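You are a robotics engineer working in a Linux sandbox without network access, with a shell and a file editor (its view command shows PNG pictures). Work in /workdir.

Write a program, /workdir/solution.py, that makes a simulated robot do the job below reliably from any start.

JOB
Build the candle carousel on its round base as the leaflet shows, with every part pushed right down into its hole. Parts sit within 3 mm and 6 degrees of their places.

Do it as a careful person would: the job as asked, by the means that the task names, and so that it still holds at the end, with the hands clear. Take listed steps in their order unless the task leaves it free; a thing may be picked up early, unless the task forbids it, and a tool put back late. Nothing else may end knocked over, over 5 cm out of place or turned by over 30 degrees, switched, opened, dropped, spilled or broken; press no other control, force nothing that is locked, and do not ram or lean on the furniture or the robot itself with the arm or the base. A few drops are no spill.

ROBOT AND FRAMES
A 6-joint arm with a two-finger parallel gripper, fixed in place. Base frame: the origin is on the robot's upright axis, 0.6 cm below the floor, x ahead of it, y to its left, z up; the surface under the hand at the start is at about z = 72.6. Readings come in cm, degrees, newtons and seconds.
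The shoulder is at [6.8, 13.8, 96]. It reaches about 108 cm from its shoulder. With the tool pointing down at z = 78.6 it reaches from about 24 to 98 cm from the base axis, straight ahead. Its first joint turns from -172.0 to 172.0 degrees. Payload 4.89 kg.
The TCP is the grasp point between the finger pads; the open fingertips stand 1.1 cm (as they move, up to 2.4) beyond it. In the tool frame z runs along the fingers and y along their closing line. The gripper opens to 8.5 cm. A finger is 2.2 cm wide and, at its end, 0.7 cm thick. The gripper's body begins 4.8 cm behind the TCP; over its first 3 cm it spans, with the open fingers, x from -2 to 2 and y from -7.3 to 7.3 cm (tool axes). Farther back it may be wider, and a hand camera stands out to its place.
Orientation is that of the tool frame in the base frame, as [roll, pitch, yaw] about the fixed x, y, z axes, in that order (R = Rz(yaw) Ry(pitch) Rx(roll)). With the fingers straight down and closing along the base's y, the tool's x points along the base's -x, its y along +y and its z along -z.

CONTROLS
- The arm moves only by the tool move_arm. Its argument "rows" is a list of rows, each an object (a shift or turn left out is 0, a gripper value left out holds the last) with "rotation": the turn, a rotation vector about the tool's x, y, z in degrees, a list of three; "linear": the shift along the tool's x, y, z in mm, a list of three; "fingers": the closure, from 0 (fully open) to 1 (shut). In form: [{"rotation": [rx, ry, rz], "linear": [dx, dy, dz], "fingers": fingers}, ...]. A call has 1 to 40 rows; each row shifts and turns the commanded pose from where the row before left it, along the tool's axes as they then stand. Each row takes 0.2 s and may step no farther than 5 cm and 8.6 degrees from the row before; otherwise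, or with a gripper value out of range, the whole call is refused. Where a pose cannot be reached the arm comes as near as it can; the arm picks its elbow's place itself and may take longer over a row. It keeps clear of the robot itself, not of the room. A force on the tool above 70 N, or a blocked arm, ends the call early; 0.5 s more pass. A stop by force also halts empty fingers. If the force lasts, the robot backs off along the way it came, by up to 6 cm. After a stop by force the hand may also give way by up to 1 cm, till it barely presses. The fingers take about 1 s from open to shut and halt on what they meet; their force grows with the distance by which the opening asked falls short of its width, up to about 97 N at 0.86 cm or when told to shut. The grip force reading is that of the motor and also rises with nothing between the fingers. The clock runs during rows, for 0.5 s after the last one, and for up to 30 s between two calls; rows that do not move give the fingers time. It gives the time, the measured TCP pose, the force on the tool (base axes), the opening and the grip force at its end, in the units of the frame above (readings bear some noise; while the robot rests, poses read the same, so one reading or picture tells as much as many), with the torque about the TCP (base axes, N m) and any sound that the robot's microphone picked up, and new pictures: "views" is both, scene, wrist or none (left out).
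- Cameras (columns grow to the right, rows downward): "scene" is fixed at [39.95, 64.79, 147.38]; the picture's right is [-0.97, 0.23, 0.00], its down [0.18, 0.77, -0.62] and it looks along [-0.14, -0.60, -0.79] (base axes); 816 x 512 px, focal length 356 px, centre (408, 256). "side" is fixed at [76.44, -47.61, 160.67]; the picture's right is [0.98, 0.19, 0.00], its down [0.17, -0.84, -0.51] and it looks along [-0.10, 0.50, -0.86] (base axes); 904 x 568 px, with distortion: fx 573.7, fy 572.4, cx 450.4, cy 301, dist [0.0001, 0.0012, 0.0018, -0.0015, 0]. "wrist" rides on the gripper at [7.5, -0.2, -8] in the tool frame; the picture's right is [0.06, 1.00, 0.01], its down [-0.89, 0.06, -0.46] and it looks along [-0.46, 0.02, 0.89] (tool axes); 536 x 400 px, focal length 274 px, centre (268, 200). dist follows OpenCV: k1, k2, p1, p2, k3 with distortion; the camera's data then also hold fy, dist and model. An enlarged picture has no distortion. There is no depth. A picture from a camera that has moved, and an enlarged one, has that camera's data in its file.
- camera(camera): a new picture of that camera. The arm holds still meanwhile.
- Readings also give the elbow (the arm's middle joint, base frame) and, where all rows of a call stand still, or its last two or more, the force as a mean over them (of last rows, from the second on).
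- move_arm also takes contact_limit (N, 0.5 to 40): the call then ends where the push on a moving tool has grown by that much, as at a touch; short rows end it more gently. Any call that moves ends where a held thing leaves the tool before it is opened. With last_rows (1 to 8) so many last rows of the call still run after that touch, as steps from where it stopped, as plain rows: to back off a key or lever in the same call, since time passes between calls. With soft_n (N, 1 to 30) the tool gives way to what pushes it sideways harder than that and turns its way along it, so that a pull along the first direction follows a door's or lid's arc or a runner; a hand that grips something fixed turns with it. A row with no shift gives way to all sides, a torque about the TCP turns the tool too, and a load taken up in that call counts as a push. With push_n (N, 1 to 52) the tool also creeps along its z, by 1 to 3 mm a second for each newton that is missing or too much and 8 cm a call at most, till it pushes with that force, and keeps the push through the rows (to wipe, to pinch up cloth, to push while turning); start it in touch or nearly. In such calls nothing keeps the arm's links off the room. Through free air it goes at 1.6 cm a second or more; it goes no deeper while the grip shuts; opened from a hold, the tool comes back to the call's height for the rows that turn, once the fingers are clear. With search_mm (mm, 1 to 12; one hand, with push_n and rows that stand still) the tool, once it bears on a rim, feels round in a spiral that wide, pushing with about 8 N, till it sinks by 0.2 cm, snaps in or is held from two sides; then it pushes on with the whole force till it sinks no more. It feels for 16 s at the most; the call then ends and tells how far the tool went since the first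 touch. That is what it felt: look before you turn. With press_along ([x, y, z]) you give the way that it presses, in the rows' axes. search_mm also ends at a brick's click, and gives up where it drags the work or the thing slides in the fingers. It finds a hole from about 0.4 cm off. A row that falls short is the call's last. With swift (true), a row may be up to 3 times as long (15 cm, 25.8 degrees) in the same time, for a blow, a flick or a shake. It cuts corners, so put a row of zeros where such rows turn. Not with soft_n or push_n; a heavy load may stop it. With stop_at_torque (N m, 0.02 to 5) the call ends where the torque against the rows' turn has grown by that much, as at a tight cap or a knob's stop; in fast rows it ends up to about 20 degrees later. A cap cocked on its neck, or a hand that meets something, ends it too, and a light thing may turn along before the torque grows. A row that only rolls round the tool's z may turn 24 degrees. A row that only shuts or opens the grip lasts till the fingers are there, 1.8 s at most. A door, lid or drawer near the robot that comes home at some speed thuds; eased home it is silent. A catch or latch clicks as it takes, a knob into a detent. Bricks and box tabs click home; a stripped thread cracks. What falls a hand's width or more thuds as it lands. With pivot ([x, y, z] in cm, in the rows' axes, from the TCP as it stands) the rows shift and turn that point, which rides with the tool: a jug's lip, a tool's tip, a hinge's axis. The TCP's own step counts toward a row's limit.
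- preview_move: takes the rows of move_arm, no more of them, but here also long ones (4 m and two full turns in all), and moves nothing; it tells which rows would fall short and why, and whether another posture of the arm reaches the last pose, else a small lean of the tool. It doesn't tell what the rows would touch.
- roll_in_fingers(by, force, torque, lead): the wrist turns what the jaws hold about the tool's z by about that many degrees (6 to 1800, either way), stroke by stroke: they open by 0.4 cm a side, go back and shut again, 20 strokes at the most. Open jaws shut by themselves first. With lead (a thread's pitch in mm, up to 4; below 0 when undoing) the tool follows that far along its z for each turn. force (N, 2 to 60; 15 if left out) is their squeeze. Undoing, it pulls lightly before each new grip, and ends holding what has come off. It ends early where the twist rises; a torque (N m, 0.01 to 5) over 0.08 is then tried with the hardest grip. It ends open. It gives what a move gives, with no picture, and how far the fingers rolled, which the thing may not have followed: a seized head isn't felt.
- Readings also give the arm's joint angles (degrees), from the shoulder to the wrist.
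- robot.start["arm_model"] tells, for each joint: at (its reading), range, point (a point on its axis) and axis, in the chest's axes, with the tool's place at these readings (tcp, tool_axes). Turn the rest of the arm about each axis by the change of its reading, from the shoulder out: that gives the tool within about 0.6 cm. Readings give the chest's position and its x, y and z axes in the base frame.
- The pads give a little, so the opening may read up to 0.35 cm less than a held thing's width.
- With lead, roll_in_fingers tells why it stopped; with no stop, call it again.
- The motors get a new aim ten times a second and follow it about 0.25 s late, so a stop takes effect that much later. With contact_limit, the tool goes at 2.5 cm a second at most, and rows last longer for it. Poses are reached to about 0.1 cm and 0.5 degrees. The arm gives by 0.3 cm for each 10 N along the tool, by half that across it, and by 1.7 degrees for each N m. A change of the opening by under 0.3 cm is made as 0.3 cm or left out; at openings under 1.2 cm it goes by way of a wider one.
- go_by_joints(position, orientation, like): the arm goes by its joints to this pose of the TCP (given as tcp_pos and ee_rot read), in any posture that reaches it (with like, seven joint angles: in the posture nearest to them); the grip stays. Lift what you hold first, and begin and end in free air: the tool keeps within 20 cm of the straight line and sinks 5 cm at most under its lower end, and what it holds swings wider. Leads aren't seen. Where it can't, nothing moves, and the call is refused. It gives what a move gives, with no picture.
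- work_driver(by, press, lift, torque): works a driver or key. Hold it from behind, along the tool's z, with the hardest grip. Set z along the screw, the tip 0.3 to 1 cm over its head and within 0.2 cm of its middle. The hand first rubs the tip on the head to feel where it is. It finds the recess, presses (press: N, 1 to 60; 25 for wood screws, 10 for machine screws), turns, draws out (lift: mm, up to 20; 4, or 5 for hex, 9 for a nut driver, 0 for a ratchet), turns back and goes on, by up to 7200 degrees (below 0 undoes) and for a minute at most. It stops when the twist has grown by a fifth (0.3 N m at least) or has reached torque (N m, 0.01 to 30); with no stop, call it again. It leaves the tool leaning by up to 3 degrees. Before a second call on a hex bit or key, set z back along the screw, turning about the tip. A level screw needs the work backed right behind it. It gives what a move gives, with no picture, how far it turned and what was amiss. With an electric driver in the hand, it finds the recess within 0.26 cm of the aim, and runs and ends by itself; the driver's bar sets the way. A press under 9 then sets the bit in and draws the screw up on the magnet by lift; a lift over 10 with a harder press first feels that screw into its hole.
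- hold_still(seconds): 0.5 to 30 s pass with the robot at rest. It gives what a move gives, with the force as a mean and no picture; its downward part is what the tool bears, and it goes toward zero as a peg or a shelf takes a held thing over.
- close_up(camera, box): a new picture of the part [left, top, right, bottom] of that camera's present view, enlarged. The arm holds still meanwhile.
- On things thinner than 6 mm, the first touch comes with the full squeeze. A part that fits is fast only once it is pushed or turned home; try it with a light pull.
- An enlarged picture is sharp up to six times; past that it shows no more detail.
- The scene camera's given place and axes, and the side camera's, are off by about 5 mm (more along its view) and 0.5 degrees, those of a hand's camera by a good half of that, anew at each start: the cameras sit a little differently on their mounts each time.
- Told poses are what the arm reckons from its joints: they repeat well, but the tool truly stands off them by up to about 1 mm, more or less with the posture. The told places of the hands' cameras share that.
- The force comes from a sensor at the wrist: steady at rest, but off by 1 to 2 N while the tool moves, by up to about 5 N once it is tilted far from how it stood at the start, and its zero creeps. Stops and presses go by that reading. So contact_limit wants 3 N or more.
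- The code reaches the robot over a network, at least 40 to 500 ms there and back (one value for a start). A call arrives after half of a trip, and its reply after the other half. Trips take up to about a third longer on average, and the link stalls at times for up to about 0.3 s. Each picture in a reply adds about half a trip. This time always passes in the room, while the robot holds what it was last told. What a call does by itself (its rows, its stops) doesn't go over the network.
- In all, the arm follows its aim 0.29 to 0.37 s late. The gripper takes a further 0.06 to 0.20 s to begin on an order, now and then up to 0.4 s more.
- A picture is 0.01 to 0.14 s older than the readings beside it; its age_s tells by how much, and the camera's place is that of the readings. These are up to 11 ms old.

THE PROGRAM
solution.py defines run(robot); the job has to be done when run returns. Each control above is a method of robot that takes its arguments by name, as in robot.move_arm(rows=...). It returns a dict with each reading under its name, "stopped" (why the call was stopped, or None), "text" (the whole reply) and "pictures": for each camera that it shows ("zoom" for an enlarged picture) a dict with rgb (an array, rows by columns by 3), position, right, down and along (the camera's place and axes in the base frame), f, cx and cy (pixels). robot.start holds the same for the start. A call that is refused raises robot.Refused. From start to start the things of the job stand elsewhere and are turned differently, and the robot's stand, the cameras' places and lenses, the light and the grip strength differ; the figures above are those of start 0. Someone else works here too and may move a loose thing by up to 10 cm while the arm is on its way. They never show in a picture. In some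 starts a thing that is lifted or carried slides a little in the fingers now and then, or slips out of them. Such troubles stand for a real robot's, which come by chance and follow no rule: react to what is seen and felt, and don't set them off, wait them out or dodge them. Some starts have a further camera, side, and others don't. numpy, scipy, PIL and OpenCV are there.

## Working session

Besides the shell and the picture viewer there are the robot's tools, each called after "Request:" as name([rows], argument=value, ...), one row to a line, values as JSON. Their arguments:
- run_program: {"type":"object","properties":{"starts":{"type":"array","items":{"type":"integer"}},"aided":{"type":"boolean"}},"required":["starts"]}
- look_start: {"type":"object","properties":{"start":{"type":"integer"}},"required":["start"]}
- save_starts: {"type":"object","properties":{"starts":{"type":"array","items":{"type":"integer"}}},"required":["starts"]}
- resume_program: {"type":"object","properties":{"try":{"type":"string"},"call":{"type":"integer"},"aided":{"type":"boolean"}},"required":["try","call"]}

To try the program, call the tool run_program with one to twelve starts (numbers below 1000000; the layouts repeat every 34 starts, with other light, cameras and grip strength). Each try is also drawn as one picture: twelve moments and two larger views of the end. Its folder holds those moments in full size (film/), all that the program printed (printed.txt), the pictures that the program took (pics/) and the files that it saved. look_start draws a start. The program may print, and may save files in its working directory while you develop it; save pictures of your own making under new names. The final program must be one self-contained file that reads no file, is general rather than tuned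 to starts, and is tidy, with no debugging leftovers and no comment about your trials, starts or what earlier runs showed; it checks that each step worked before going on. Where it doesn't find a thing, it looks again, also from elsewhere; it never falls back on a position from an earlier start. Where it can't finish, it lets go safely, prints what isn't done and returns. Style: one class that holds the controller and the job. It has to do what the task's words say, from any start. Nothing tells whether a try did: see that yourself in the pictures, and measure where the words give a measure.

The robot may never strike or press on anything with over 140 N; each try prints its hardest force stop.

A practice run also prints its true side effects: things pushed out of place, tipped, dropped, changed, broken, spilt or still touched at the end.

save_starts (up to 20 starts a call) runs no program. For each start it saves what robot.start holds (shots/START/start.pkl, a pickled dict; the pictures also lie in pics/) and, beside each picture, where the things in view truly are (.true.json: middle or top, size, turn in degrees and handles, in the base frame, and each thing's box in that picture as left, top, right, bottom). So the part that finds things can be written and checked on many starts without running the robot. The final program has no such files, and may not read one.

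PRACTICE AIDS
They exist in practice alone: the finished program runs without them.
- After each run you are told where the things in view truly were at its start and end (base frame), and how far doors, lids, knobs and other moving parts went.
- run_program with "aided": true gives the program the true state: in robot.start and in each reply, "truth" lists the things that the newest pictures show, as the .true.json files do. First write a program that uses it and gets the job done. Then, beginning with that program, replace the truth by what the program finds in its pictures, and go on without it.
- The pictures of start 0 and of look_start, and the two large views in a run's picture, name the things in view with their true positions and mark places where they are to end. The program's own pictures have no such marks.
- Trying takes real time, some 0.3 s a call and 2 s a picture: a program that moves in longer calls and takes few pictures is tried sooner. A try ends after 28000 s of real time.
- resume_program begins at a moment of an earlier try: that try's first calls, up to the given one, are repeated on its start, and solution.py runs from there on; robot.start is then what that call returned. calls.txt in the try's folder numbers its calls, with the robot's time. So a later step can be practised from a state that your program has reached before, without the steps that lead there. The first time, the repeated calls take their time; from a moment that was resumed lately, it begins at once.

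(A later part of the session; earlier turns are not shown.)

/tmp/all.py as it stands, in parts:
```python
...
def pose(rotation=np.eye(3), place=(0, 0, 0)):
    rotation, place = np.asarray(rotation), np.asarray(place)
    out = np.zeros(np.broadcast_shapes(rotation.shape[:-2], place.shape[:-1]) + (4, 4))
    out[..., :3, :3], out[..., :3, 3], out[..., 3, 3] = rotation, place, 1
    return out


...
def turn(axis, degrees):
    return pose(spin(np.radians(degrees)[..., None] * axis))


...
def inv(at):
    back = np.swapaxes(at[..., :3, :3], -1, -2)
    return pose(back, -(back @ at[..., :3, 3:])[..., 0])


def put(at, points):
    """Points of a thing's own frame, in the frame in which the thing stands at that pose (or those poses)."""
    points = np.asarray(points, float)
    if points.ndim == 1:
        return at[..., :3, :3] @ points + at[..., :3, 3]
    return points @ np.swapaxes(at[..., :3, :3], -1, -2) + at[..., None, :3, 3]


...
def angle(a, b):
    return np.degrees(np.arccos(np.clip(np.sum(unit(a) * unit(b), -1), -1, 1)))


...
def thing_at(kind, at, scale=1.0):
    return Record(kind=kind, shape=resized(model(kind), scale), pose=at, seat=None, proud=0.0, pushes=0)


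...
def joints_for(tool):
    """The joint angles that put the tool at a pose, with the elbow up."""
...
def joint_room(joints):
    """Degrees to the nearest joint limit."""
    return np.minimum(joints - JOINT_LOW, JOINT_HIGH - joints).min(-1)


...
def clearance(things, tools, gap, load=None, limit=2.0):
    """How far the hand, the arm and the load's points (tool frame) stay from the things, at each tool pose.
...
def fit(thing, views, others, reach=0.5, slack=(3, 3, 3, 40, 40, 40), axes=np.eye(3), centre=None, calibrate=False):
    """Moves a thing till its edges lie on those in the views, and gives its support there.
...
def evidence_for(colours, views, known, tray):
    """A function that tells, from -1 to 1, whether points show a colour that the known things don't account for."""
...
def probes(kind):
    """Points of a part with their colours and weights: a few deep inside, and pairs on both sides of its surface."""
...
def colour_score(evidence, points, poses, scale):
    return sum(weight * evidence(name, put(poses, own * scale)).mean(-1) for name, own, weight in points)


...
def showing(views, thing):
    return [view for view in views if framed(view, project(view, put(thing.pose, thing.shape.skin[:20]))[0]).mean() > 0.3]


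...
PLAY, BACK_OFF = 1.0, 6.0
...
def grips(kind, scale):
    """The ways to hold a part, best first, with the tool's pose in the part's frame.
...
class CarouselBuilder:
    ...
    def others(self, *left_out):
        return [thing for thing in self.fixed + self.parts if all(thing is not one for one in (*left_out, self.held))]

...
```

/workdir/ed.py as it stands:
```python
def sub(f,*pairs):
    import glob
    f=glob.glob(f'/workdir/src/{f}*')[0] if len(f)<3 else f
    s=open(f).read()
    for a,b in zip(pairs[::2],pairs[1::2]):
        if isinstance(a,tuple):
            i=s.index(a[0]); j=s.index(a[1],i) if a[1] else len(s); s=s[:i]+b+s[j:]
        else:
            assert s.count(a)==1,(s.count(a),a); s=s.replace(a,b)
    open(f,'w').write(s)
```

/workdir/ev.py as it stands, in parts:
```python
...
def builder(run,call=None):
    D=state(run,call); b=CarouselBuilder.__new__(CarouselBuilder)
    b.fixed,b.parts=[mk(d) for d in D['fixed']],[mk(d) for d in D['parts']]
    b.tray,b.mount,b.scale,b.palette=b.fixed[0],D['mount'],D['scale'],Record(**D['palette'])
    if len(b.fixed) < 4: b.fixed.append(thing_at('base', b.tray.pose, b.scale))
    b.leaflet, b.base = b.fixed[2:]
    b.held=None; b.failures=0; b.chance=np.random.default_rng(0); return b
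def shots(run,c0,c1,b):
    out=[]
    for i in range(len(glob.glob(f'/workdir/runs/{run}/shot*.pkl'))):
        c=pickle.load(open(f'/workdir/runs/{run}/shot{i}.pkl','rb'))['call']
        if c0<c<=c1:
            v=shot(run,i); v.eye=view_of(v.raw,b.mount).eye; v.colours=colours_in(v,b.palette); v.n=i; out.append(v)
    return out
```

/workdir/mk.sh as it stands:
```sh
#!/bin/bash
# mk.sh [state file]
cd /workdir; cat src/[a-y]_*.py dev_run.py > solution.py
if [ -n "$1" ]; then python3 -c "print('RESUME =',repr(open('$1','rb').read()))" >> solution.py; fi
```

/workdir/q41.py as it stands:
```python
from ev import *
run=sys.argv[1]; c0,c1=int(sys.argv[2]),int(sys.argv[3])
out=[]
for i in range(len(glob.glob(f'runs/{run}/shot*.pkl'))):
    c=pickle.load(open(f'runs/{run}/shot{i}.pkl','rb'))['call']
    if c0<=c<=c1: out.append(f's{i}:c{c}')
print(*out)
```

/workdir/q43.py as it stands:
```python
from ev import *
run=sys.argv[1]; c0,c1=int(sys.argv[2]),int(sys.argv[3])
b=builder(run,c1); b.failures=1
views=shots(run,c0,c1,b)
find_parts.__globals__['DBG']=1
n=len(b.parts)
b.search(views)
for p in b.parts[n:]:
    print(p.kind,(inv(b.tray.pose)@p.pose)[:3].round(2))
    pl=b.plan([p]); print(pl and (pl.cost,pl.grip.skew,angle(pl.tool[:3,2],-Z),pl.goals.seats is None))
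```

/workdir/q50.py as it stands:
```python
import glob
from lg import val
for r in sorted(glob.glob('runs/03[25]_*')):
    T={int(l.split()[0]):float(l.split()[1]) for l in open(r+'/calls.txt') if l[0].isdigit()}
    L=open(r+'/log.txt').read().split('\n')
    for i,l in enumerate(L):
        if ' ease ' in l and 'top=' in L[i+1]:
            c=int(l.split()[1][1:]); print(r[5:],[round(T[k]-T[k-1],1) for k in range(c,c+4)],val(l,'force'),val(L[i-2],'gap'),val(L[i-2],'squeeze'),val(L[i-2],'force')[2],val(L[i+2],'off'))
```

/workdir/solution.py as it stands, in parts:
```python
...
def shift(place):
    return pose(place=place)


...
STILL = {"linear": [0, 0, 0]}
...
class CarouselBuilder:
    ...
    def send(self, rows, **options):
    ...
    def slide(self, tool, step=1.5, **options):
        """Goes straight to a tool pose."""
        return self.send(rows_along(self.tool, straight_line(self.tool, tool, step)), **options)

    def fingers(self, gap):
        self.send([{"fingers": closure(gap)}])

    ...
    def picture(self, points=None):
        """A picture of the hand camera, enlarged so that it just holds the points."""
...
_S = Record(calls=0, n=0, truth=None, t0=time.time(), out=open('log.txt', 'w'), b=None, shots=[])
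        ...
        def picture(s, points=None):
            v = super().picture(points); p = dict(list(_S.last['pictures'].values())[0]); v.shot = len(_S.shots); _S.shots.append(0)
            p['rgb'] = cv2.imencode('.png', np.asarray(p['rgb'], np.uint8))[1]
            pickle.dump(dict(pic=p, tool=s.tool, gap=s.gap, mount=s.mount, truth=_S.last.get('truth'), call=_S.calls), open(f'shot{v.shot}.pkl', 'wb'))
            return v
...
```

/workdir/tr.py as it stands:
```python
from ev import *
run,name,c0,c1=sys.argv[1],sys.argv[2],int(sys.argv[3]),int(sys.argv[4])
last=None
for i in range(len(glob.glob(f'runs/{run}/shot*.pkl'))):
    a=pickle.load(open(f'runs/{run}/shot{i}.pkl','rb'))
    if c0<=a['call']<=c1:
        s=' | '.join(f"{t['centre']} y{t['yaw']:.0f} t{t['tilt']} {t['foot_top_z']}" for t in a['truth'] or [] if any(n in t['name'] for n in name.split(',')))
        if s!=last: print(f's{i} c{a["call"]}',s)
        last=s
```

```bash
cd /workdir && sed -i "s/val(L\[i-2\],'force')\[2\]/val(L[i-2],'force')/" q50.py && python3 q50.py; for r in runs/035_*; do echo $r $(ls -l --time-style=+%H:%M $r/shot0.pkl $(ls -t $r/shot*.pkl | head -1) | awk '{print $6}'); done
```

```text
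032_start1005 [2.3, 1.3, 2.9, 1.8] [0.25, 0.56, 3.68] 5.20 55.00 [-0.45, 1.56, 13.78] [0.07, -0.01, 0.11]
032_start1263 [1.2, 1.1, 2.8, 1.6] [0.18, 0.37, 0.63] None None None [0.04, 0.16, 0.11]
032_start1401 [2.8, 1.7, 3.0, 1.9] [1.39, -0.29, 3.2] 5.12 20.00 [-0.21, -0.19, 17.9] [0.13, 0.06, 0.05]
032_start1482 [1.8, 1.6, 2.9, 1.5] [-1.2, 0.53, 4.01] 5.04 48.80 [0.2, 0.73, 3.21] [0.08, 0.03, 0.06]
032_start1810 [2.2, 1.3, 2.7, 1.8] [1.07, 2.25, 3.31] 5.00 24.40 [-1.53, 1.25, 11.01] [0.03, 0.03, 0.07]
032_start2027 [2.2, 1.5, 3.1, 2.0] [1.0, -0.2, -0.47] 5.02 53.20 [0.7, -0.6, 3.23] [0.09, 0.05, 0.08]
032_start2096 [2.8, 2.0, 3.0, 1.8] [1.28, -0.43, 3.94] 5.11 27.50 [0.78, -1.33, 17.74] [0.05, 0.09, 0.11]
032_start2287 [2.7, 1.6, 3.1, 2.0] [0.79, 1.47, 3.97] 5.00 29.40 [-0.01, -1.33, 18.97] [0.08, 0.03, 0.08]
032_start374 [2.3, 1.3, 3.0, 2.0] [-0.48, -0.76, 2.74] 5.44 17.90 [-1.58, -0.86, 14.44] None
032_start460 [2.3, 1.2, 2.9, 1.9] [-0.51, 0.37, 2.99] 5.15 32.70 [-0.31, 0.07, 10.39] [0.06, -0.02, 0.04]
035_start4103 [2.6, 1.5, 3.1, 2.0] [1.05, -0.39, 2.2] 5.09 38.00 [0.65, 0.11, 9.3] [0.09, -0.03, 0.03]
035_start4139 [6.3, 1.8, 3.0, 2.1] [0.69, 0.44, 4.98] 5.11 44.00 [-0.41, 0.94, 26.28] [0.17, 0.03, 0.69]
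035_start4212 [2.1, 1.5, 3.1, 2.2] [0.49, 0.35, 1.15] 5.12 30.70 [0.29, -0.15, 3.55] [0.02, 0.1, 0.04]
035_start4248 [3.7, 1.3, 3.1, 1.8] [-0.17, 0.37, 0.47] 5.13 42.20 [-0.87, 0.57, 1.37] [-0.01, 0.18, 5.84]
035_start4337 [2.9, 1.3, 3.0, 1.9] [-0.12, 0.33, 1.29] 5.25 27.70 [0.28, 0.53, 2.79] [0.09, -0.0, 0.07]
035_start4374 [5.5, 1.6, 3.3, 2.2] [-0.38, -0.17, 2.94] 5.07 42.30 [-0.58, 0.03, 5.84] [0.08, 0.06, 0.1]
035_start4393 [2.9, 1.6, 3.0, 1.9] [-0.54, 0.01, 3.22] 5.11 31.90 [-0.64, 0.41, 7.72] [0.13, 0.04, 0.05]
035_start4469 [3.7, 1.6, 3.2, 2.0] [-0.65, -0.73, 2.86] 5.07 22.80 [0.75, -0.33, 8.46] [0.07, -0.01, 0.06]
runs/035_start4103 00:56 01:47
runs/035_start4139 00:56 01:41
runs/035_start4175 00:56 00:57
runs/035_start4212 00:57 01:37
runs/035_start4248 00:57 01:44
runs/035_start4283 00:57 01:52
runs/035_start4301 00:57 01:33
runs/035_start4337 00:57 01:34
runs/035_start4374 00:56 01:43
runs/035_start4393 00:57 01:36
runs/035_start4423 00:57 01:43
runs/035_start4469 00:57 01:39
```

```bash
cd /workdir && free -m; cat /sys/fs/cgroup/memory.max /sys/fs/cgroup/memory.events 2>/dev/null; dmesg 2>/dev/null | tail -3; df -h /workdir | tail -1; ps aux --sort=-%cpu | head -4 | cut -c1-150; python3 lg.py 035_start4248 035_start4374 035_start4423 | grep -E '^#|^cros|^cand0|TROUBLE' | cut -c1-330; grep -A22 '== cross 0' runs/035_start4248/log.txt | cut -c1-150 | tail -15;  OMP_NUM_THREADS=1 python3 tr.py 035_start4248 cross 290 356 | cut -c1-330
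```

```text
               total        used        free      shared  buff/cache   available
Mem:            3984         370        3438          13         429        3613
Swap:              0           0           0
/dev/vda        252G  8.8G   73G  11% /
USER       PID %CPU %MEM    VSZ   RSS TTY      STAT START   TIME COMMAND
root         1  0.5  0.3  66604 14392 ?        S<Ll Jan04   4:23 /process_api --firecracker-init --addr 0.0.0.0:2024 --max-ws-buffer-size 32768 --bloc
root     10123  0.1  0.0      0     0 ?        I    03:23   0:00 [kdamond.0]
# 035_start4248
cros0 c304 #113 t0 $1.2 d-0.33 p5.83/1 124 c330 NOTE top=0.60 down=5.82 p5.84/19 p5.83/35 p4.32/38 p2.88/38 p1.39/38 p0.29/41 p0.24/51 p0.19/50 s0.58 #146 SORT n9 cr0.14
cand0 c360 #147 t20 $0.3 d-0.89 p0.02/9 p0.01/16 s0.76
vane1 c541 #256 t3 $2.5 259 c552 NOTE stopped=stopped in row 16: the held thing left the tool; the commanded pose is now the measured  260 c553 TROUBLE what=the vane slipped out of the fingers
# 035_start4374
cros0 c312 #117 t0 $1.1 118 c319 TROUBLE what=the fingers didn't get the cross
cros0 c319 low:cross0.10 #140 SORT n8 
cros0 c385 #141 t0 $1.7 SLID#144[0.23, -0.0, 0.28] d-0.43 p4.88/6 p1.95/5 p0.06/6 156 c415 NOTE top=0.94 down=0.02 p0.10/20 s0.65 #171 SORT n9 
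cand0 c437 #172 t20 $0.3 d-0.63 p0.08/7 p0.08/15 s0.80
vane4 c679 #312 t21 $8.5 skew45.00 315 c690 TROUBLE what=the vane isn't seen in the fingers
# 035_start4423
pill3 c271 #98 t20 $0.3 101 c282 NOTE stopped=stopped in row 5: the held thing left the tool; the commanded pose is now the measured o 102 c283 TROUBLE what=the pillar slipped out of the fingers
cros0 c408 #146 t0 $1.7 d-0.35 p5.38/16 p1.70/12 SLID#157[-0.76, -0.07, -0.9] 158 c435 TROUBLE what=the cross isn't seen in the fingers
cros0 c435 low:cross0.08 #180 SORT n9 cr5.51
cand0 c501 181 c502 NOTE top=0.88 down=5.51 p0.15/30 p0.07/38 p0.06/38 #196 SORT n9 
cand0 c525 #197 t19 $0.3 d-1.41 p0.02/13 s0.78
120 c323 down nudge=[0.00 0.00 0.00] off=[-0.01 0.04 -0.33] force=[0.03 0.07 1.07]
121 c325 push off=[0.05 0.04 5.83] force=[-0.87 0.57 1.37] gap=5.13 squeeze=42.20
122 c326 grip slid=False support=[0.52 0.52] move=[-0.01 -0.01 0.00] turn=[-0.02 -0.02 0.01]
123 c327 ease off=0.00 force=[-0.17 0.37 0.47]
124 c330 NOTE top=0.60 down=5.82
125 c338 push off=[-0.01 0.18 5.84] force=[-0.76 -0.50 18.73]
126 c339 push off=[0.08 0.20 5.83] force=[-1.69 -0.43 34.76]
127 c340 push off=[0.04 0.14 4.32] force=[-1.81 -0.88 38.17]
128 c341 push off=[0.01 0.12 2.88] force=[-1.83 -1.00 38.30]
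129 c342 push off=[0.01 0.14 1.39] force=[-1.52 -1.35 38.08]
130 c343 push off=[0.08 0.20 0.29] force=[-1.78 -0.40 41.25]
131 c344 push off=[0.11 0.17 0.24] force=[-2.80 -0.01 51.17]
132 c345 push off=[0.07 0.21 0.19] force=[-2.49 -0.29 50.48]
133 c346 ease off=0.02 force=[1.22 0.64 14.55]
134 c348 holder support=0.62 samples=140 move=[0.05 0.06 -0.03] turn=[0.00 0.00 -0.07]
s72 c292 [84.4, 3.6, 74.0] y61 t0 [73.6, 74.5]
s78 c313 [84.4, 3.7, 77.0] y61 t0 [76.6, 77.5]
s79 c316 [73.0, 28.9, 96.4] y91 t0 [95.8, 96.9]
s80 c318 [70.7, 30.8, 95.1] y92 t0 [94.6, 95.6]
s82 c326 [73.0, 28.9, 93.9] y92 t0 [93.4, 94.5]
s83 c348 [73.0, 28.8, 88.2] y91 t1 [87.6, 88.9]
```

View /workdir/v/a.png

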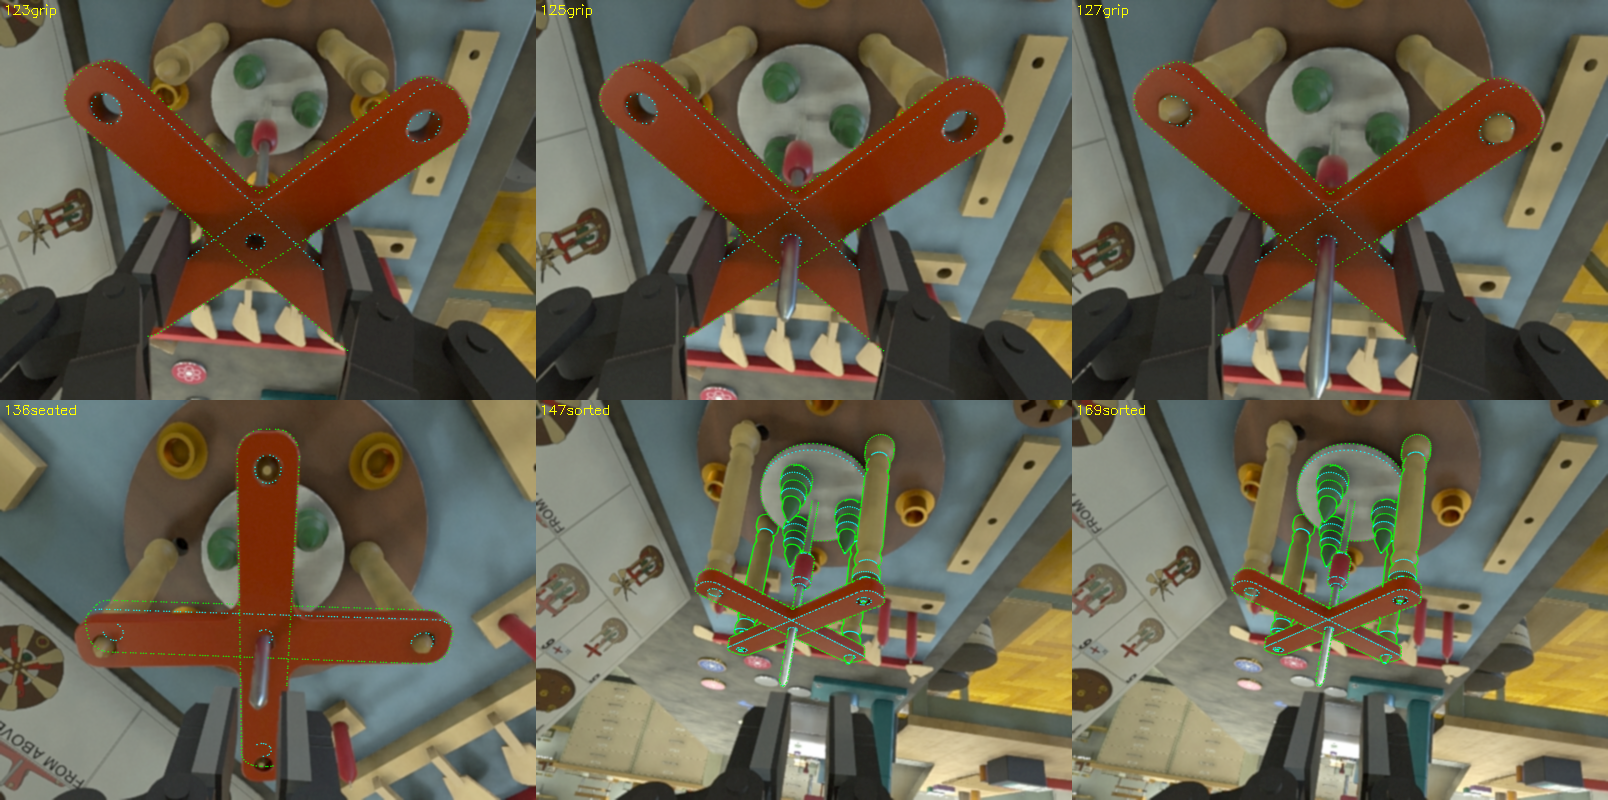

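```bash
cd /workdir && ./mk.sh runs/035_start4139/state300.pkl; cat >> solution.py <<'E'

def EXP(b):
    N = ("cross", "pillar")
    def say(tag):
        b.picture(); print(tag, b.tool[:3, 3], 'F', b.force, 'gap', b.gap, *[f"{t['centre'][2]}/{t['tilt']}" for t in _S.last['truth'] if any(n in t['name'] for n in N)])
    print(b.robot.start["text"][:400])
    say("start")
    b.send([STILL] * 3); say("still")
    for i in range(6):
        b.slide(b.tool @ shift(-0.6 * Z), 0.6); say("up")
E
```

```text
(no output)
```

Request:
resume_program(try="035_start4139", call=328, aided=true)

```text
start 4139: the program ran to its end; ended at 670 s after 16 calls; force stops 0; side effects: none; picture: runs/036_start4139/film.png
truly, at the start (base frame, cm): carousel turntable middle [91.2, 29.0, 83.1], turned -109.0 degrees; small turned tree middle [42.1, 35.5, 75.2], turned 29.0 degrees; small turned tree middle [60.7, 40.3, 76.1], turned 2.0 degrees; small turned tree middle [59.1, 21.9, 76.1], turned 3.0 degrees; turned pillar middle [93.1, 19.3, 81.1], turned -68.0 degrees; turned pillar middle [97.6, 23.4, 81.1], turned -95.0 degrees; turned pillar middle [96.7, 15.4, 81.1], turned -108.0 degrees; turned pillar middle [101.1, 19.5, 81.1], turned 137.0 degrees; carousel cross middle [80.8, 7.7, 73.6], turned 158.0 degrees; thin candle middle [50.3, 38.5, 77.0], turned -115.0 degrees; thin candle middle [54.8, 39.6, 77.0], turned 174.0 degrees; thin candle middle [66.2, 49.9, 77.0], turned -22.0 degrees; thin candle middle [70.7, 51.2, 77.0], turned -122.0 degrees; vane hub middle [68.9, 17.3, 75.2], turned 24.0 degrees; wooden vane middle [33.7, 47.5, 74.4], turned -38.0 degrees; wooden vane middle [46.9, 47.2, 75.3], turned 132.0 degrees
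truly, at the end (base frame, cm): carousel turntable middle [72.4, 34.5, 83.7], turned -46.0 degrees; small turned tree middle [70.2, 32.4, 78.3], turned 61.0 degrees; small turned tree middle [71.7, 37.5, 78.3], turned -46.0 degrees; small turned tree middle [75.4, 33.7, 78.3], turned 103.0 degrees; turned pillar middle [72.8, 41.1, 81.1], turned -74.0 degrees; turned pillar middle [65.9, 34.9, 81.1], turned -121.0 degrees; turned pillar middle [78.9, 34.2, 81.1], turned -43.0 degrees; turned pillar middle [72.2, 28.0, 81.1], turned -162.0 degrees; carousel cross middle [72.4, 34.6, 87.7], turned 177.0 degrees; thin candle middle [50.3, 38.5, 77.0], turned -115.0 degrees; thin candle middle [54.8, 39.6, 77.0], turned 174.0 degrees; thin candle middle [66.2, 49.9, 77.0], turned -22.0 degrees; thin candle middle [70.7, 51.2, 77.0], turned -122.0 degrees; vane hub middle [68.9, 17.3, 75.2], turned 24.0 degrees; wooden vane middle [33.7, 47.5, 74.4], turned -38.0 degrees; wooden vane middle [46.9, 47.2, 75.3], turned 132.0 degrees
clock: 658.5
tcp_pos: [72.43, 34.49, 89.4]
ee_rot: [179.4, 0.6, -47.7]
ft_force: [0.5, -0.1, -0.3]
mean force: [0.51, -0.08, -0.02]
moment: [-0.03, 0.09, -0.01]
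finger_gap: 6.12
grip_force: 0.0
joint angles: [17.0, 40.4, 0.0, 71.5, 111.1, 89.7, -115.3]
elbow: [32.1, 8.7, 128.41]
joints allow a turn about the tool's z of: [290.0, -60.0]
chest position: [-0.01, 0.02, 96.0]
chest axes: [[1.0, 0.0, 0.
start [72.43 34.49 89.4 ] F [ 0.51 -0.08 -0.02] gap 6.12 81.2/2 81.2/2 81.3/2 81.2/1 88.0/2
still [72.43 34.49 89.4 ] F [ 0.48 -0.07 -0.09] gap 6.12 81.2/2 81.2/2 81.3/2 81.2/1 88.0/2
up [72.41 34.44 89.72] F [-0.1  0.   0. ] gap 6.12 81.2/1 81.2/1 81.6/2 81.2/1 88.3/2
up [72.41 34.42 90.3 ] F [ 0.2  0.2 -0.4] gap 6.12 81.1/0 81.1/0 81.1/0 81.1/0 87.7/0
up [72.4  34.42 90.86] F [ 0.1  0.3 -0.4] gap 6.12 81.1/0 81.1/0 81.1/0 81.1/0 87.7/0
up [72.39 34.41 91.45] F [ 0.2  0.1 -0.2] gap 6.12 81.1/0 81.1/0 81.1/0 81.1/0 87.7/0
up [72.4  34.41 92.05] F [ 0.1 -0.3 -0.3] gap 6.12 81.1/0 81.1/0 81.1/0 81.1/0 87.7/0
up [72.42 34.48 92.69] F [ 0.4 -0.1 -0.5] gap 6.12 81.1/0 81.1/0 81.1/0 81.1/0 87.7/0
```

```bash
cd /workdir && ./mk.sh runs/035_start4139/state300.pkl; cat >> solution.py <<'E'

def EXP(b):
    N = ("cross", "pillar")
    def say(tag):
        b.picture(); print(tag, b.tool[:3, 3], 'F', b.force, 'gap', b.gap, *[f"{t['centre'][2]}/{t['tilt']}" for t in _S.last['truth'] if any(n in t['name'] for n in N)])
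    home = b.tool
    for i in range(3):
        b.slide(b.tool @ shift(0.2 * Z), 0.2); b.send([STILL]); say("down")
    for mode in (0, 0, 1, 1, 1):
        b.slide(home, 0.2); b.fingers(5.3); b.fingers(4.85); b.fingers(4.46)
        b.send([{"linear": [0, 0, 2]}] * 2 + [STILL] * 2); say("held")
        if mode == 0:
            b.send([{"linear": [0, 0, -2]}] * 2 + [STILL] * 2)
        b.fingers(6.12); say(f"open{mode}")
        if mode == 0:
            b.send([{"linear": [0, 0, 2]}] * 2 + [STILL] * 2); say("down")
E
```

```text
(no output)
```

Request:
resume_program(try="035_start4139", call=328, aided=true)

```text
start 4139: the program ran to its end; ended at 723 s after 56 calls; force stops 0; side effects: the hand isn't clear of carousel cross; picture: runs/037_start4139/film.png
truly, at the start (base frame, cm): carousel turntable middle [91.2, 29.0, 83.1], turned -109.0 degrees; small turned tree middle [42.1, 35.5, 75.2], turned 29.0 degrees; small turned tree middle [60.7, 40.3, 76.1], turned 2.0 degrees; small turned tree middle [59.1, 21.9, 76.1], turned 3.0 degrees; turned pillar middle [93.1, 19.3, 81.1], turned -68.0 degrees; turned pillar middle [97.6, 23.4, 81.1], turned -95.0 degrees; turned pillar middle [96.7, 15.4, 81.1], turned -108.0 degrees; turned pillar middle [101.1, 19.5, 81.1], turned 137.0 degrees; carousel cross middle [80.8, 7.7, 73.6], turned 158.0 degrees; thin candle middle [50.3, 38.5, 77.0], turned -115.0 degrees; thin candle middle [54.8, 39.6, 77.0], turned 174.0 degrees; thin candle middle [66.2, 49.9, 77.0], turned -22.0 degrees; thin candle middle [70.7, 51.2, 77.0], turned -122.0 degrees; vane hub middle [68.9, 17.3, 75.2], turned 24.0 degrees; wooden vane middle [33.7, 47.5, 74.4], turned -38.0 degrees; wooden vane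 middle [46.9, 47.2, 75.3], turned 132.0 degrees
truly, at the end (base frame, cm): carousel turntable middle [72.4, 34.6, 83.7], turned -46.0 degrees; small turned tree middle [70.2, 32.5, 78.3], turned 61.0 degrees; small turned tree middle [71.7, 37.5, 78.3], turned -46.0 degrees; small turned tree middle [75.3, 33.7, 78.3], turned 103.0 degrees; turned pillar middle [72.7, 41.1, 81.1], turned -74.0 degrees; turned pillar middle [65.9, 34.9, 81.1], turned -120.0 degrees; turned pillar middle [78.9, 34.2, 81.1], turned -43.0 degrees; turned pillar middle [72.1, 28.0, 81.1], turned -162.0 degrees; carousel cross middle [72.4, 34.5, 87.9], turned 177.0 degrees; thin candle middle [50.3, 38.5, 77.0], turned -115.0 degrees; thin candle middle [54.8, 39.6, 77.0], turned 174.0 degrees; thin candle middle [66.2, 49.9, 77.0], turned -22.0 degrees; thin candle middle [70.7, 51.2, 77.0], turned -122.0 degrees; vane hub middle [68.9, 17.3, 75.2], turned 24.0 degrees; wooden vane middle [33.7, 47.6, 74.4], turned -38.0 degrees; wooden vane middle [46.9, 47.2, 75.3], turned 132.0 degrees
down [72.38 34.37 88.93] F [0.44 0.29 0.41] gap 6.12 81.1/0 81.1/0 81.1/0 81.1/0 87.7/0
down [72.39 34.38 88.71] F [0.58 0.03 0.31] gap 6.12 81.1/0 81.1/0 81.1/0 81.1/0 87.7/0
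down [72.36 34.36 88.53] F [ 0.48 -0.04  0.74] gap 6.12 81.1/0 81.1/0 81.1/0 81.1/0 87.7/0
held [72.44 34.49 89.36] F [-0.59  0.05  7.04] gap 5.11 81.1/0 81.1/0 81.1/0 81.1/0 87.7/0
open0 [72.44 34.49 89.36] F [ 0.11  0.   -0.68] gap 6.12 81.1/0 81.1/0 81.1/0 81.1/0 87.7/0
down [72.43 34.49 88.93] F [-0.21  0.08 -0.13] gap 6.12 81.1/0 81.1/0 81.1/0 81.1/0 87.7/0
held [72.44 34.54 89.49] F [-1.01  0.23  9.33] gap 5.11 81.1/0 81.1/0 81.1/0 81.1/0 87.7/0
open0 [72.43 34.54 89.41] F [0.27 0.22 0.57] gap 6.12 81.1/0 81.1/0 81.1/0 81.1/0 87.7/0
down [72.43 34.53 89.01] F [ 0.2  -0.14 -0.01] gap 6.12 81.1/0 81.1/0 81.1/0 81.1/0 87.7/0
held [72.44 34.48 89.43] F [-0.98  0.12  9.15] gap 5.11 81.1/0 81.1/0 81.1/0 81.1/0 87.7/0
open1 [72.43 34.47 89.42] F [ 0.03  0.06 -0.17] gap 6.12 81.2/2 81.2/1 81.3/2 81.2/1 88.0/2
held [72.44 34.47 89.01] F [-1.01  0.04  7.98] gap 5.11 81.1/0 81.1/0 81.1/0 81.1/0 87.7/0
open1 [72.43 34.46 88.97] F [-0.09 -0.16 -0.31] gap 6.12 81.2/2 81.2/1 81.2/1 81.2/1 88.0/1
held [72.41 34.55 88.97] F [-0.33  0.22  7.02] gap 5.15 81.1/0 81.1/0 81.1/0 81.1/0 87.9/1
open1 [72.39 34.53 88.96] F [ 0.25 -0.02  0.26] gap 6.12 81.1/0 81.1/0 81.1/0 81.1/0 87.9/1
```

```bash
cd /workdir && python3 - <<'E'
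from ed import sub
sub('n','''        self.fingers(part.width + PLAY)
        self.slide(self.tool @ shift(-BACK_OFF * Z), 0.6)
''','''        self.fingers(part.width + PLAY)
        if part.kind == "cross":
            # A finger may stay wedged in an inner corner. A short way down frees it.
            self.slide(shift(-0.4 * Z) @ self.tool, 0.1, contact_limit=5)
            self.slide(self.tool @ shift(-1.5 * Z), 0.15)
        self.slide(self.tool @ shift(-BACK_OFF * Z), 0.6)
''')
E
grep -E 'drag|laid' runs/035_start4103/log.txt | head -24 | cut -c1-150; OMP_NUM_THREADS=1 python3 q41.py 035_start4103 590 730;  python3 lg.py 035_start4283 | grep -A3 pill3 | head -4 | cut -c1-250; OMP_NUM_THREADS=1 python3 q41.py 035_start4283 265 300
```

```text
255 c564 laid parts=20 moved=0.47
279 c614 drag way=[2.99 -0.26 0.00] cost=-2.33 off=[0.05 0.04 0.02] force=[0.10 0.50 -0.50]
280 c615 drag off=[2.18 2.19 -0.00] force=[-1.30 -0.70 4.90]
281 c628 laid parts=20 moved=2.56
285 c655 laid parts=20 moved=0.46
298 c682 drag way=[2.86 0.91 0.00] cost=-2.55 off=[-0.08 0.07 -0.76] force=[0.60 -0.60 0.10]
299 c683 drag off=[1.06 2.89 -1.27] force=[1.20 -0.30 1.80]
300 c696 laid parts=20 moved=1.34
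301 c700 drag way=[1.93 -2.30 0.00] cost=-2.34 off=[-0.04 -0.01 -0.92] force=[0.70 0.20 2.60]
302 c701 drag off=[3.10 0.10 -1.25] force=[0.60 -0.60 -0.80]
303 c714 laid parts=20 moved=2.29
304 c718 drag way=[2.99 -0.26 0.00] cost=-2.40 off=[0.01 -0.03 0.79] force=[2.10 -0.90 1.90]
305 c719 drag off=[2.06 2.14 0.57] force=[1.90 -0.30 4.10]
306 c732 laid parts=20 moved=0.75
307 c736 drag way=[2.99 -0.26 0.00] cost=-1.95 off=[0.02 -0.03 0.79] force=[2.70 -0.80 2.20]
308 c737 drag off=[2.17 2.22 0.49] force=[2.50 -0.40 1.00]
309 c750 laid parts=20 moved=0.43
310 c754 drag way=[2.99 -0.26 0.00] cost=-1.13 off=[0.01 0.05 0.74] force=[3.40 -1.00 2.30]
311 c755 drag off=[2.14 2.17 0.59] force=[1.60 -0.90 1.80]
312 c768 laid parts=20 moved=0.17
313 c772 drag way=[2.99 -0.26 0.00] cost=-2.15 off=[0.07 0.03 0.73] force=[2.60 -0.90 1.70]
314 c773 drag off=[2.16 2.15 0.58] force=[2.10 -0.40 1.80]
315 c786 laid parts=20 moved=0.34
316 c790 drag way=[2.99 -0.26 0.00] cost=-1.08 off=[-0.00 0.05 0.73] force=[2.40 -0.80 2.20]
s144:c591 s145:c596 s146:c599 s147:c601 s148:c610 s149:c619 s150:c622 s151:c625 s152:c628 s153:c632 s154:c637 s155:c646 s156:c649 s157:c652 s158:c655 s159:c659 s160:c664 s161:c667 s162:c669 s163:c678 s164:c687 s165:c690 s166:c693 s167:c696 s168:c705 s169:c708 s170:c711 s171:c714 s172:c723 s173:c726 s174:c729
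pill3 c262 #91 t20 $0.3 94 c273 NOTE stopped=stopped in row 11: the held thing left the tool; the commanded pose is now the measured o 95 c274 TROUBLE what=the pillar slipped out of the fingers
pill3 c274 #116 SORT n7  parts=19
pill3 c364 117 c364 TROUBLE what=a pillar is missing
pill3 c364 #138 SORT n7  parts=19
s68:c266 s69:c271 s70:c277 s71:c280 s72:c283 s73:c286 s74:c289 s75:c292 s76:c295 s77:c298
```

```bash
cd /workdir && OMP_NUM_THREADS=1 python3 ev.py 035_start4103 s15 s18 s164 s165 s168 s169 s172 s174 035_start4283 s70 s71 s72 s75; cat > q51.py <<'E'
from ev import *
run=sys.argv[1]
for c in map(int,sys.argv[3:]):
    b=builder(run,c)
    for p in b.parts:
        if p.kind==sys.argv[2] and p.seat is None:
            T=inv(b.tray.pose)@p.pose; print(c,b.scale,T[:3,3].round(1),'x',T[:3,0].round(2),'z',T[:3,2].round(2))
E
OMP_NUM_THREADS=1 python3 q51.py 035_start4103 vane 610 678 696 714 732 930
```

```text
610 0.9476752315610839 [17.2 35.8  0. ] x [-0.14 -0.99 -0.03] z [ 0.78 -0.13  0.61]
610 0.9476752315610839 [19.4 19.1 -0.4] x [-0.46 -0.87  0.17] z [ 0.89 -0.45  0.09]
678 0.9476752315610839 [19.4 19.1 -0.4] x [-0.46 -0.87  0.17] z [ 0.89 -0.45  0.09]
696 0.9476752315610839 [19.4 19.5 -0.4] x [-0.33 -0.93  0.16] z [ 0.94 -0.32  0.09]
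714 0.9476752315610839 [18.4 19.3  0. ] x [-0.29 -0.96 -0.02] z [ 0.78 -0.25  0.57]
732 0.9476752315610839 [17.8 19.5  0. ] x [-0.19 -0.98 -0.04] z [ 0.78 -0.18  0.6 ]Traceback (most recent call last):
  File "/workdir/q51.py", line 4, in <module>
    b=builder(run,c)
  File "/workdir/ev.py", line 21, in builder
    D=state(run,call); b=CarouselBuilder.__new__(CarouselBuilder)
  File "/workdir/ev.py", line 9, in state
    return next(d for d in (pickle.load(open(f,'rb')) for f in fs) if d['palette']) if call is None else pickle.load(open(f'/workdir/runs/{run}/state{call}.pkl','rb'))
                                                                                                                     ~~~~^^^^^^^^^^^^^^^^^^^^^^^^^^^^^^^^^^^^^^^^^^^^^
FileNotFoundError: [Errno 2] No such file or directory: '/workdir/runs/035_start4103/state930.pkl'
```

View /workdir/v/a.png

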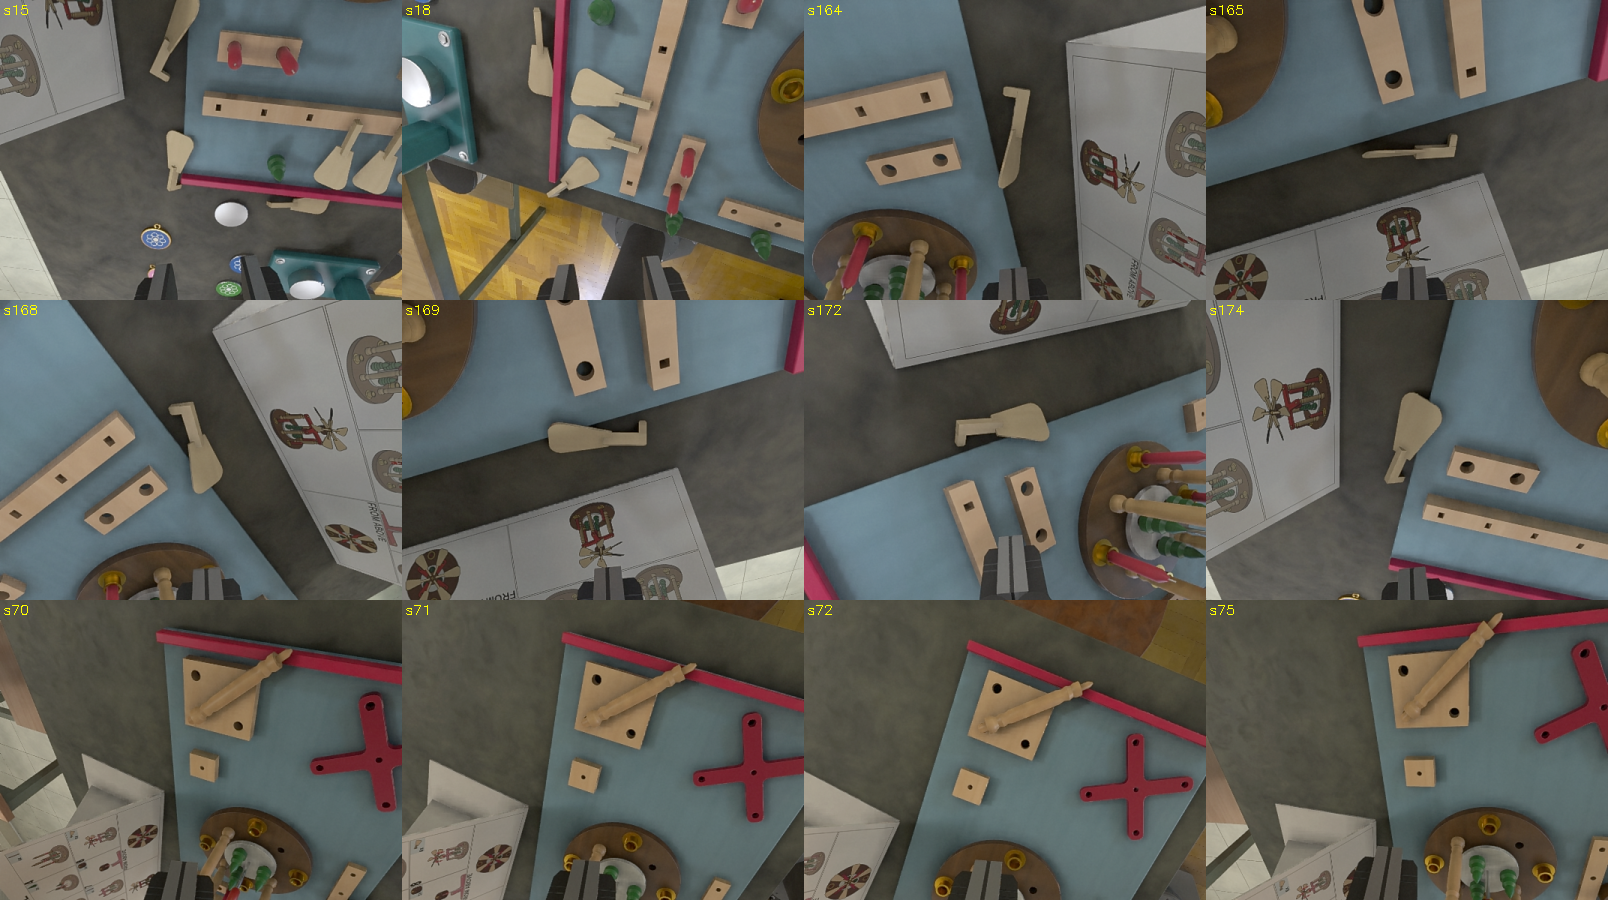

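```bash
cd /workdir && cat > q52.py <<'E'
from ev import *
run=sys.argv[1]
for c in map(int,sys.argv[3:]):
    b=builder(run,c); print('leaflet',(inv(b.tray.pose)@b.leaflet.pose)[:3,3].round(1))
    for p in b.parts:
        if p.kind==sys.argv[2] and p.seat is None:
            R=[]
            for g in grips(p.kind,b.scale):
                for a in (0,-.3,.3):
                    t=p.pose@g.tool@shift(a*Y); tilt=angle(t[:3,2],-Z)
                    if tilt>50: continue
                    cl={th.kind:min(clearance([th],np.stack([t,t@shift(-6*Z),shift(3*Z)@t]),g.width+PLAY,limit=.8).min(),clearance([th],t[None],g.width,limit=.8)[0]) for th in b.fixed}
                    cl['parts']=clearance([q for q in b.parts if q is not p],np.stack([t,t@shift(-3*Z),t@shift(-6*Z),shift(3*Z)@t]),g.width+PLAY,limit=.8).min()
                    R.append((min(cl.values()),round(g.width,2),round(g.skew),round(tilt),a,round(float(joint_room(joints_for(t)))),{k:round(float(v),2) for k,v in cl.items() if v<.3}))
            R.sort(key=lambda r:-r[0])
            for r in R[:9]: print(c,*r[1:])
E
OMP_NUM_THREADS=1 python3 q52.py 035_start4103 vane 678 732
```

```text
leaflet [24.9  1.7 -0.9]
678 0.25 120 46 -0.3 22 {'parts': -0.4}
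678 0.25 120 46 0.3 22 {'parts': -0.4}
678 1.32 65 22 -0.3 -14 {'room': 0.07, 'leaflet': -0.41, 'parts': -0.24}
678 1.32 65 22 0.3 -14 {'room': 0.07, 'leaflet': -0.41, 'parts': -0.24}
678 1.32 65 22 -0.3 -14 {'room': -0.16, 'leaflet': -0.44, 'parts': -0.42}
678 1.32 65 22 0.3 -14 {'room': -0.16, 'leaflet': -0.44, 'parts': -0.42}
678 0.25 120 46 0 22 {'parts': -0.47}
678 0.25 120 46 0 22 {'parts': -0.47}
678 0.25 120 46 0.3 22 {'parts': -0.53}
leaflet [24.9  1.7 -0.9]
732 1.31 45 38 0.3 -14 {'room': 0.15}
732 1.31 45 38 -0.3 -14 {'room': 0.15}
732 1.31 45 38 0 -14 {'tray': 0.08, 'room': 0.2}
732 1.31 45 38 0 -14 {'tray': 0.08, 'room': 0.2}
732 1.31 45 38 0 -14 {'tray': 0.0, 'room': -0.0}
732 1.31 45 38 0 -14 {'tray': 0.0, 'room': -0.0}
732 1.31 45 38 0.3 -14 {'tray': 0.28, 'room': -0.04}
732 1.31 45 38 -0.3 -14 {'tray': 0.28, 'room': -0.04}
732 1.31 45 19 -0.3 -14 {'tray': 0.18, 'parts': -0.1}
```

```bash
cd /workdir && OMP_NUM_THREADS=1 python3 q43.py 035_start4283 274 364 2>&1 | head -12 | cut -c1-170; cat > q53.py <<'E'
from ev import *
run='035_start4283'; b=builder(run,364); views=shots(run,274,364,b)
t=[t for v in views for t in v.truth or [] if 'pillar' in t['name'] and t['tilt']>30][0]; print(t, put(inv(b.tray.pose),np.array(t['centre'])))
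best=None
for yaw in range(0,360,10):
    p=thing_at('pillar',shift(np.array(t['centre']))@turn(Z,yaw)@turn(Y,t['tilt'])@shift(-8*b.scale*Z),b.scale)
    s=fit(p,showing(views,p)[:6],b.others(),0.9).support
    if not best or s>best[0]: best=s,p,yaw
    if s>.25: print(yaw,round(s,2))
s,p,_=best; print(len(showing(views,p)),[round(fit(thing_at('pillar',p.pose,b.scale),[v],b.others(),0.2,(0,)*6).support,2) for v in showing(views,p)])
ev=evidence_for({'wood'},views,b.others(),b.tray)
print(ev('wood',put(p.pose,np.arange(16)[:,None]*Z*b.scale)).round(2), colour_score(ev,probes('pillar')[1],p.pose,b.scale))
E
OMP_NUM_THREADS=1 python3 q53.py
```

```text
pillar True 0.2 [  2.8 -32.1   7.1] [0.13 0.18 0.17] [0.12 4.31]
pillar True 0.03 [  2.3 -32.9   9.8] [] None
pillar False 0.27 [  2.4 -32.8   6.6] [0.15 0.17 0.16 0.16 0.14 0.17 0.17 0.15 0.17 0.17 0.14 0.14] [0.23 7.88]
pillar False 0.13 [  3.4 -31.5   3. ] [0.22 0.21 0.13 0.13 0.15 0.14 0.13 0.13 0.17 0.19 0.14 0.15] [ 0.07 70.27]
pillar False 0.13 [  2.3 -32.9   8.6] [0.21 0.18] [  0.11 174.76]
pillar False -0.15 [ 6.8 -4.3 23.1] [] None
pillar False 0.12 [  3.3 -32.1   1. ] [0.15 0.16] [ 0.06 84.86]
pillar False -0.18 [ 2.1  4.7 19.9] [] None
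pillar False -0.21 [ 5.9 -7.4 24.1] [] None
pillar False -0.21 [ 2.8 -1.  21.8] [] None
pillar True 0.36 [27.9 -8.3  7. ] [0.1  0.11 0.09 0.09 0.1  0.07] [0.27 4.35]
pillar True 0.25 [25.5 -7.9  7.1] [0.11 0.11 0.1  0.07 0.06 0.05] [0.21 2.5 ]
{'name': 'turned pillar', 'centre': [87.2, 31.6, 76.2], 'size': [2.1, 2.1, 15.1], 'yaw': 10.0, 'tilt': 91, 'foot_top_z': [74.6, 77.7]} [  5.576 -29.543   2.529]
90 0.45
100 0.45
110 0.29
270 0.67
280 0.67
290 0.31
13 [np.float64(0.67), np.float64(0.69), np.float64(0.69), np.float64(0.61), np.float64(0.67), np.float64(0.57), np.float64(0.7), np.float64(0.59), np.float64(0.37), np.float64(0.64), np.float64(0.64), np.float64(0.37), np.float64(0.53)]
[0.   0.   0.   0.   0.   0.   0.   0.   0.   0.   0.   0.   0.64 0.44 0.   0.  ] 0.13341807425022126
```

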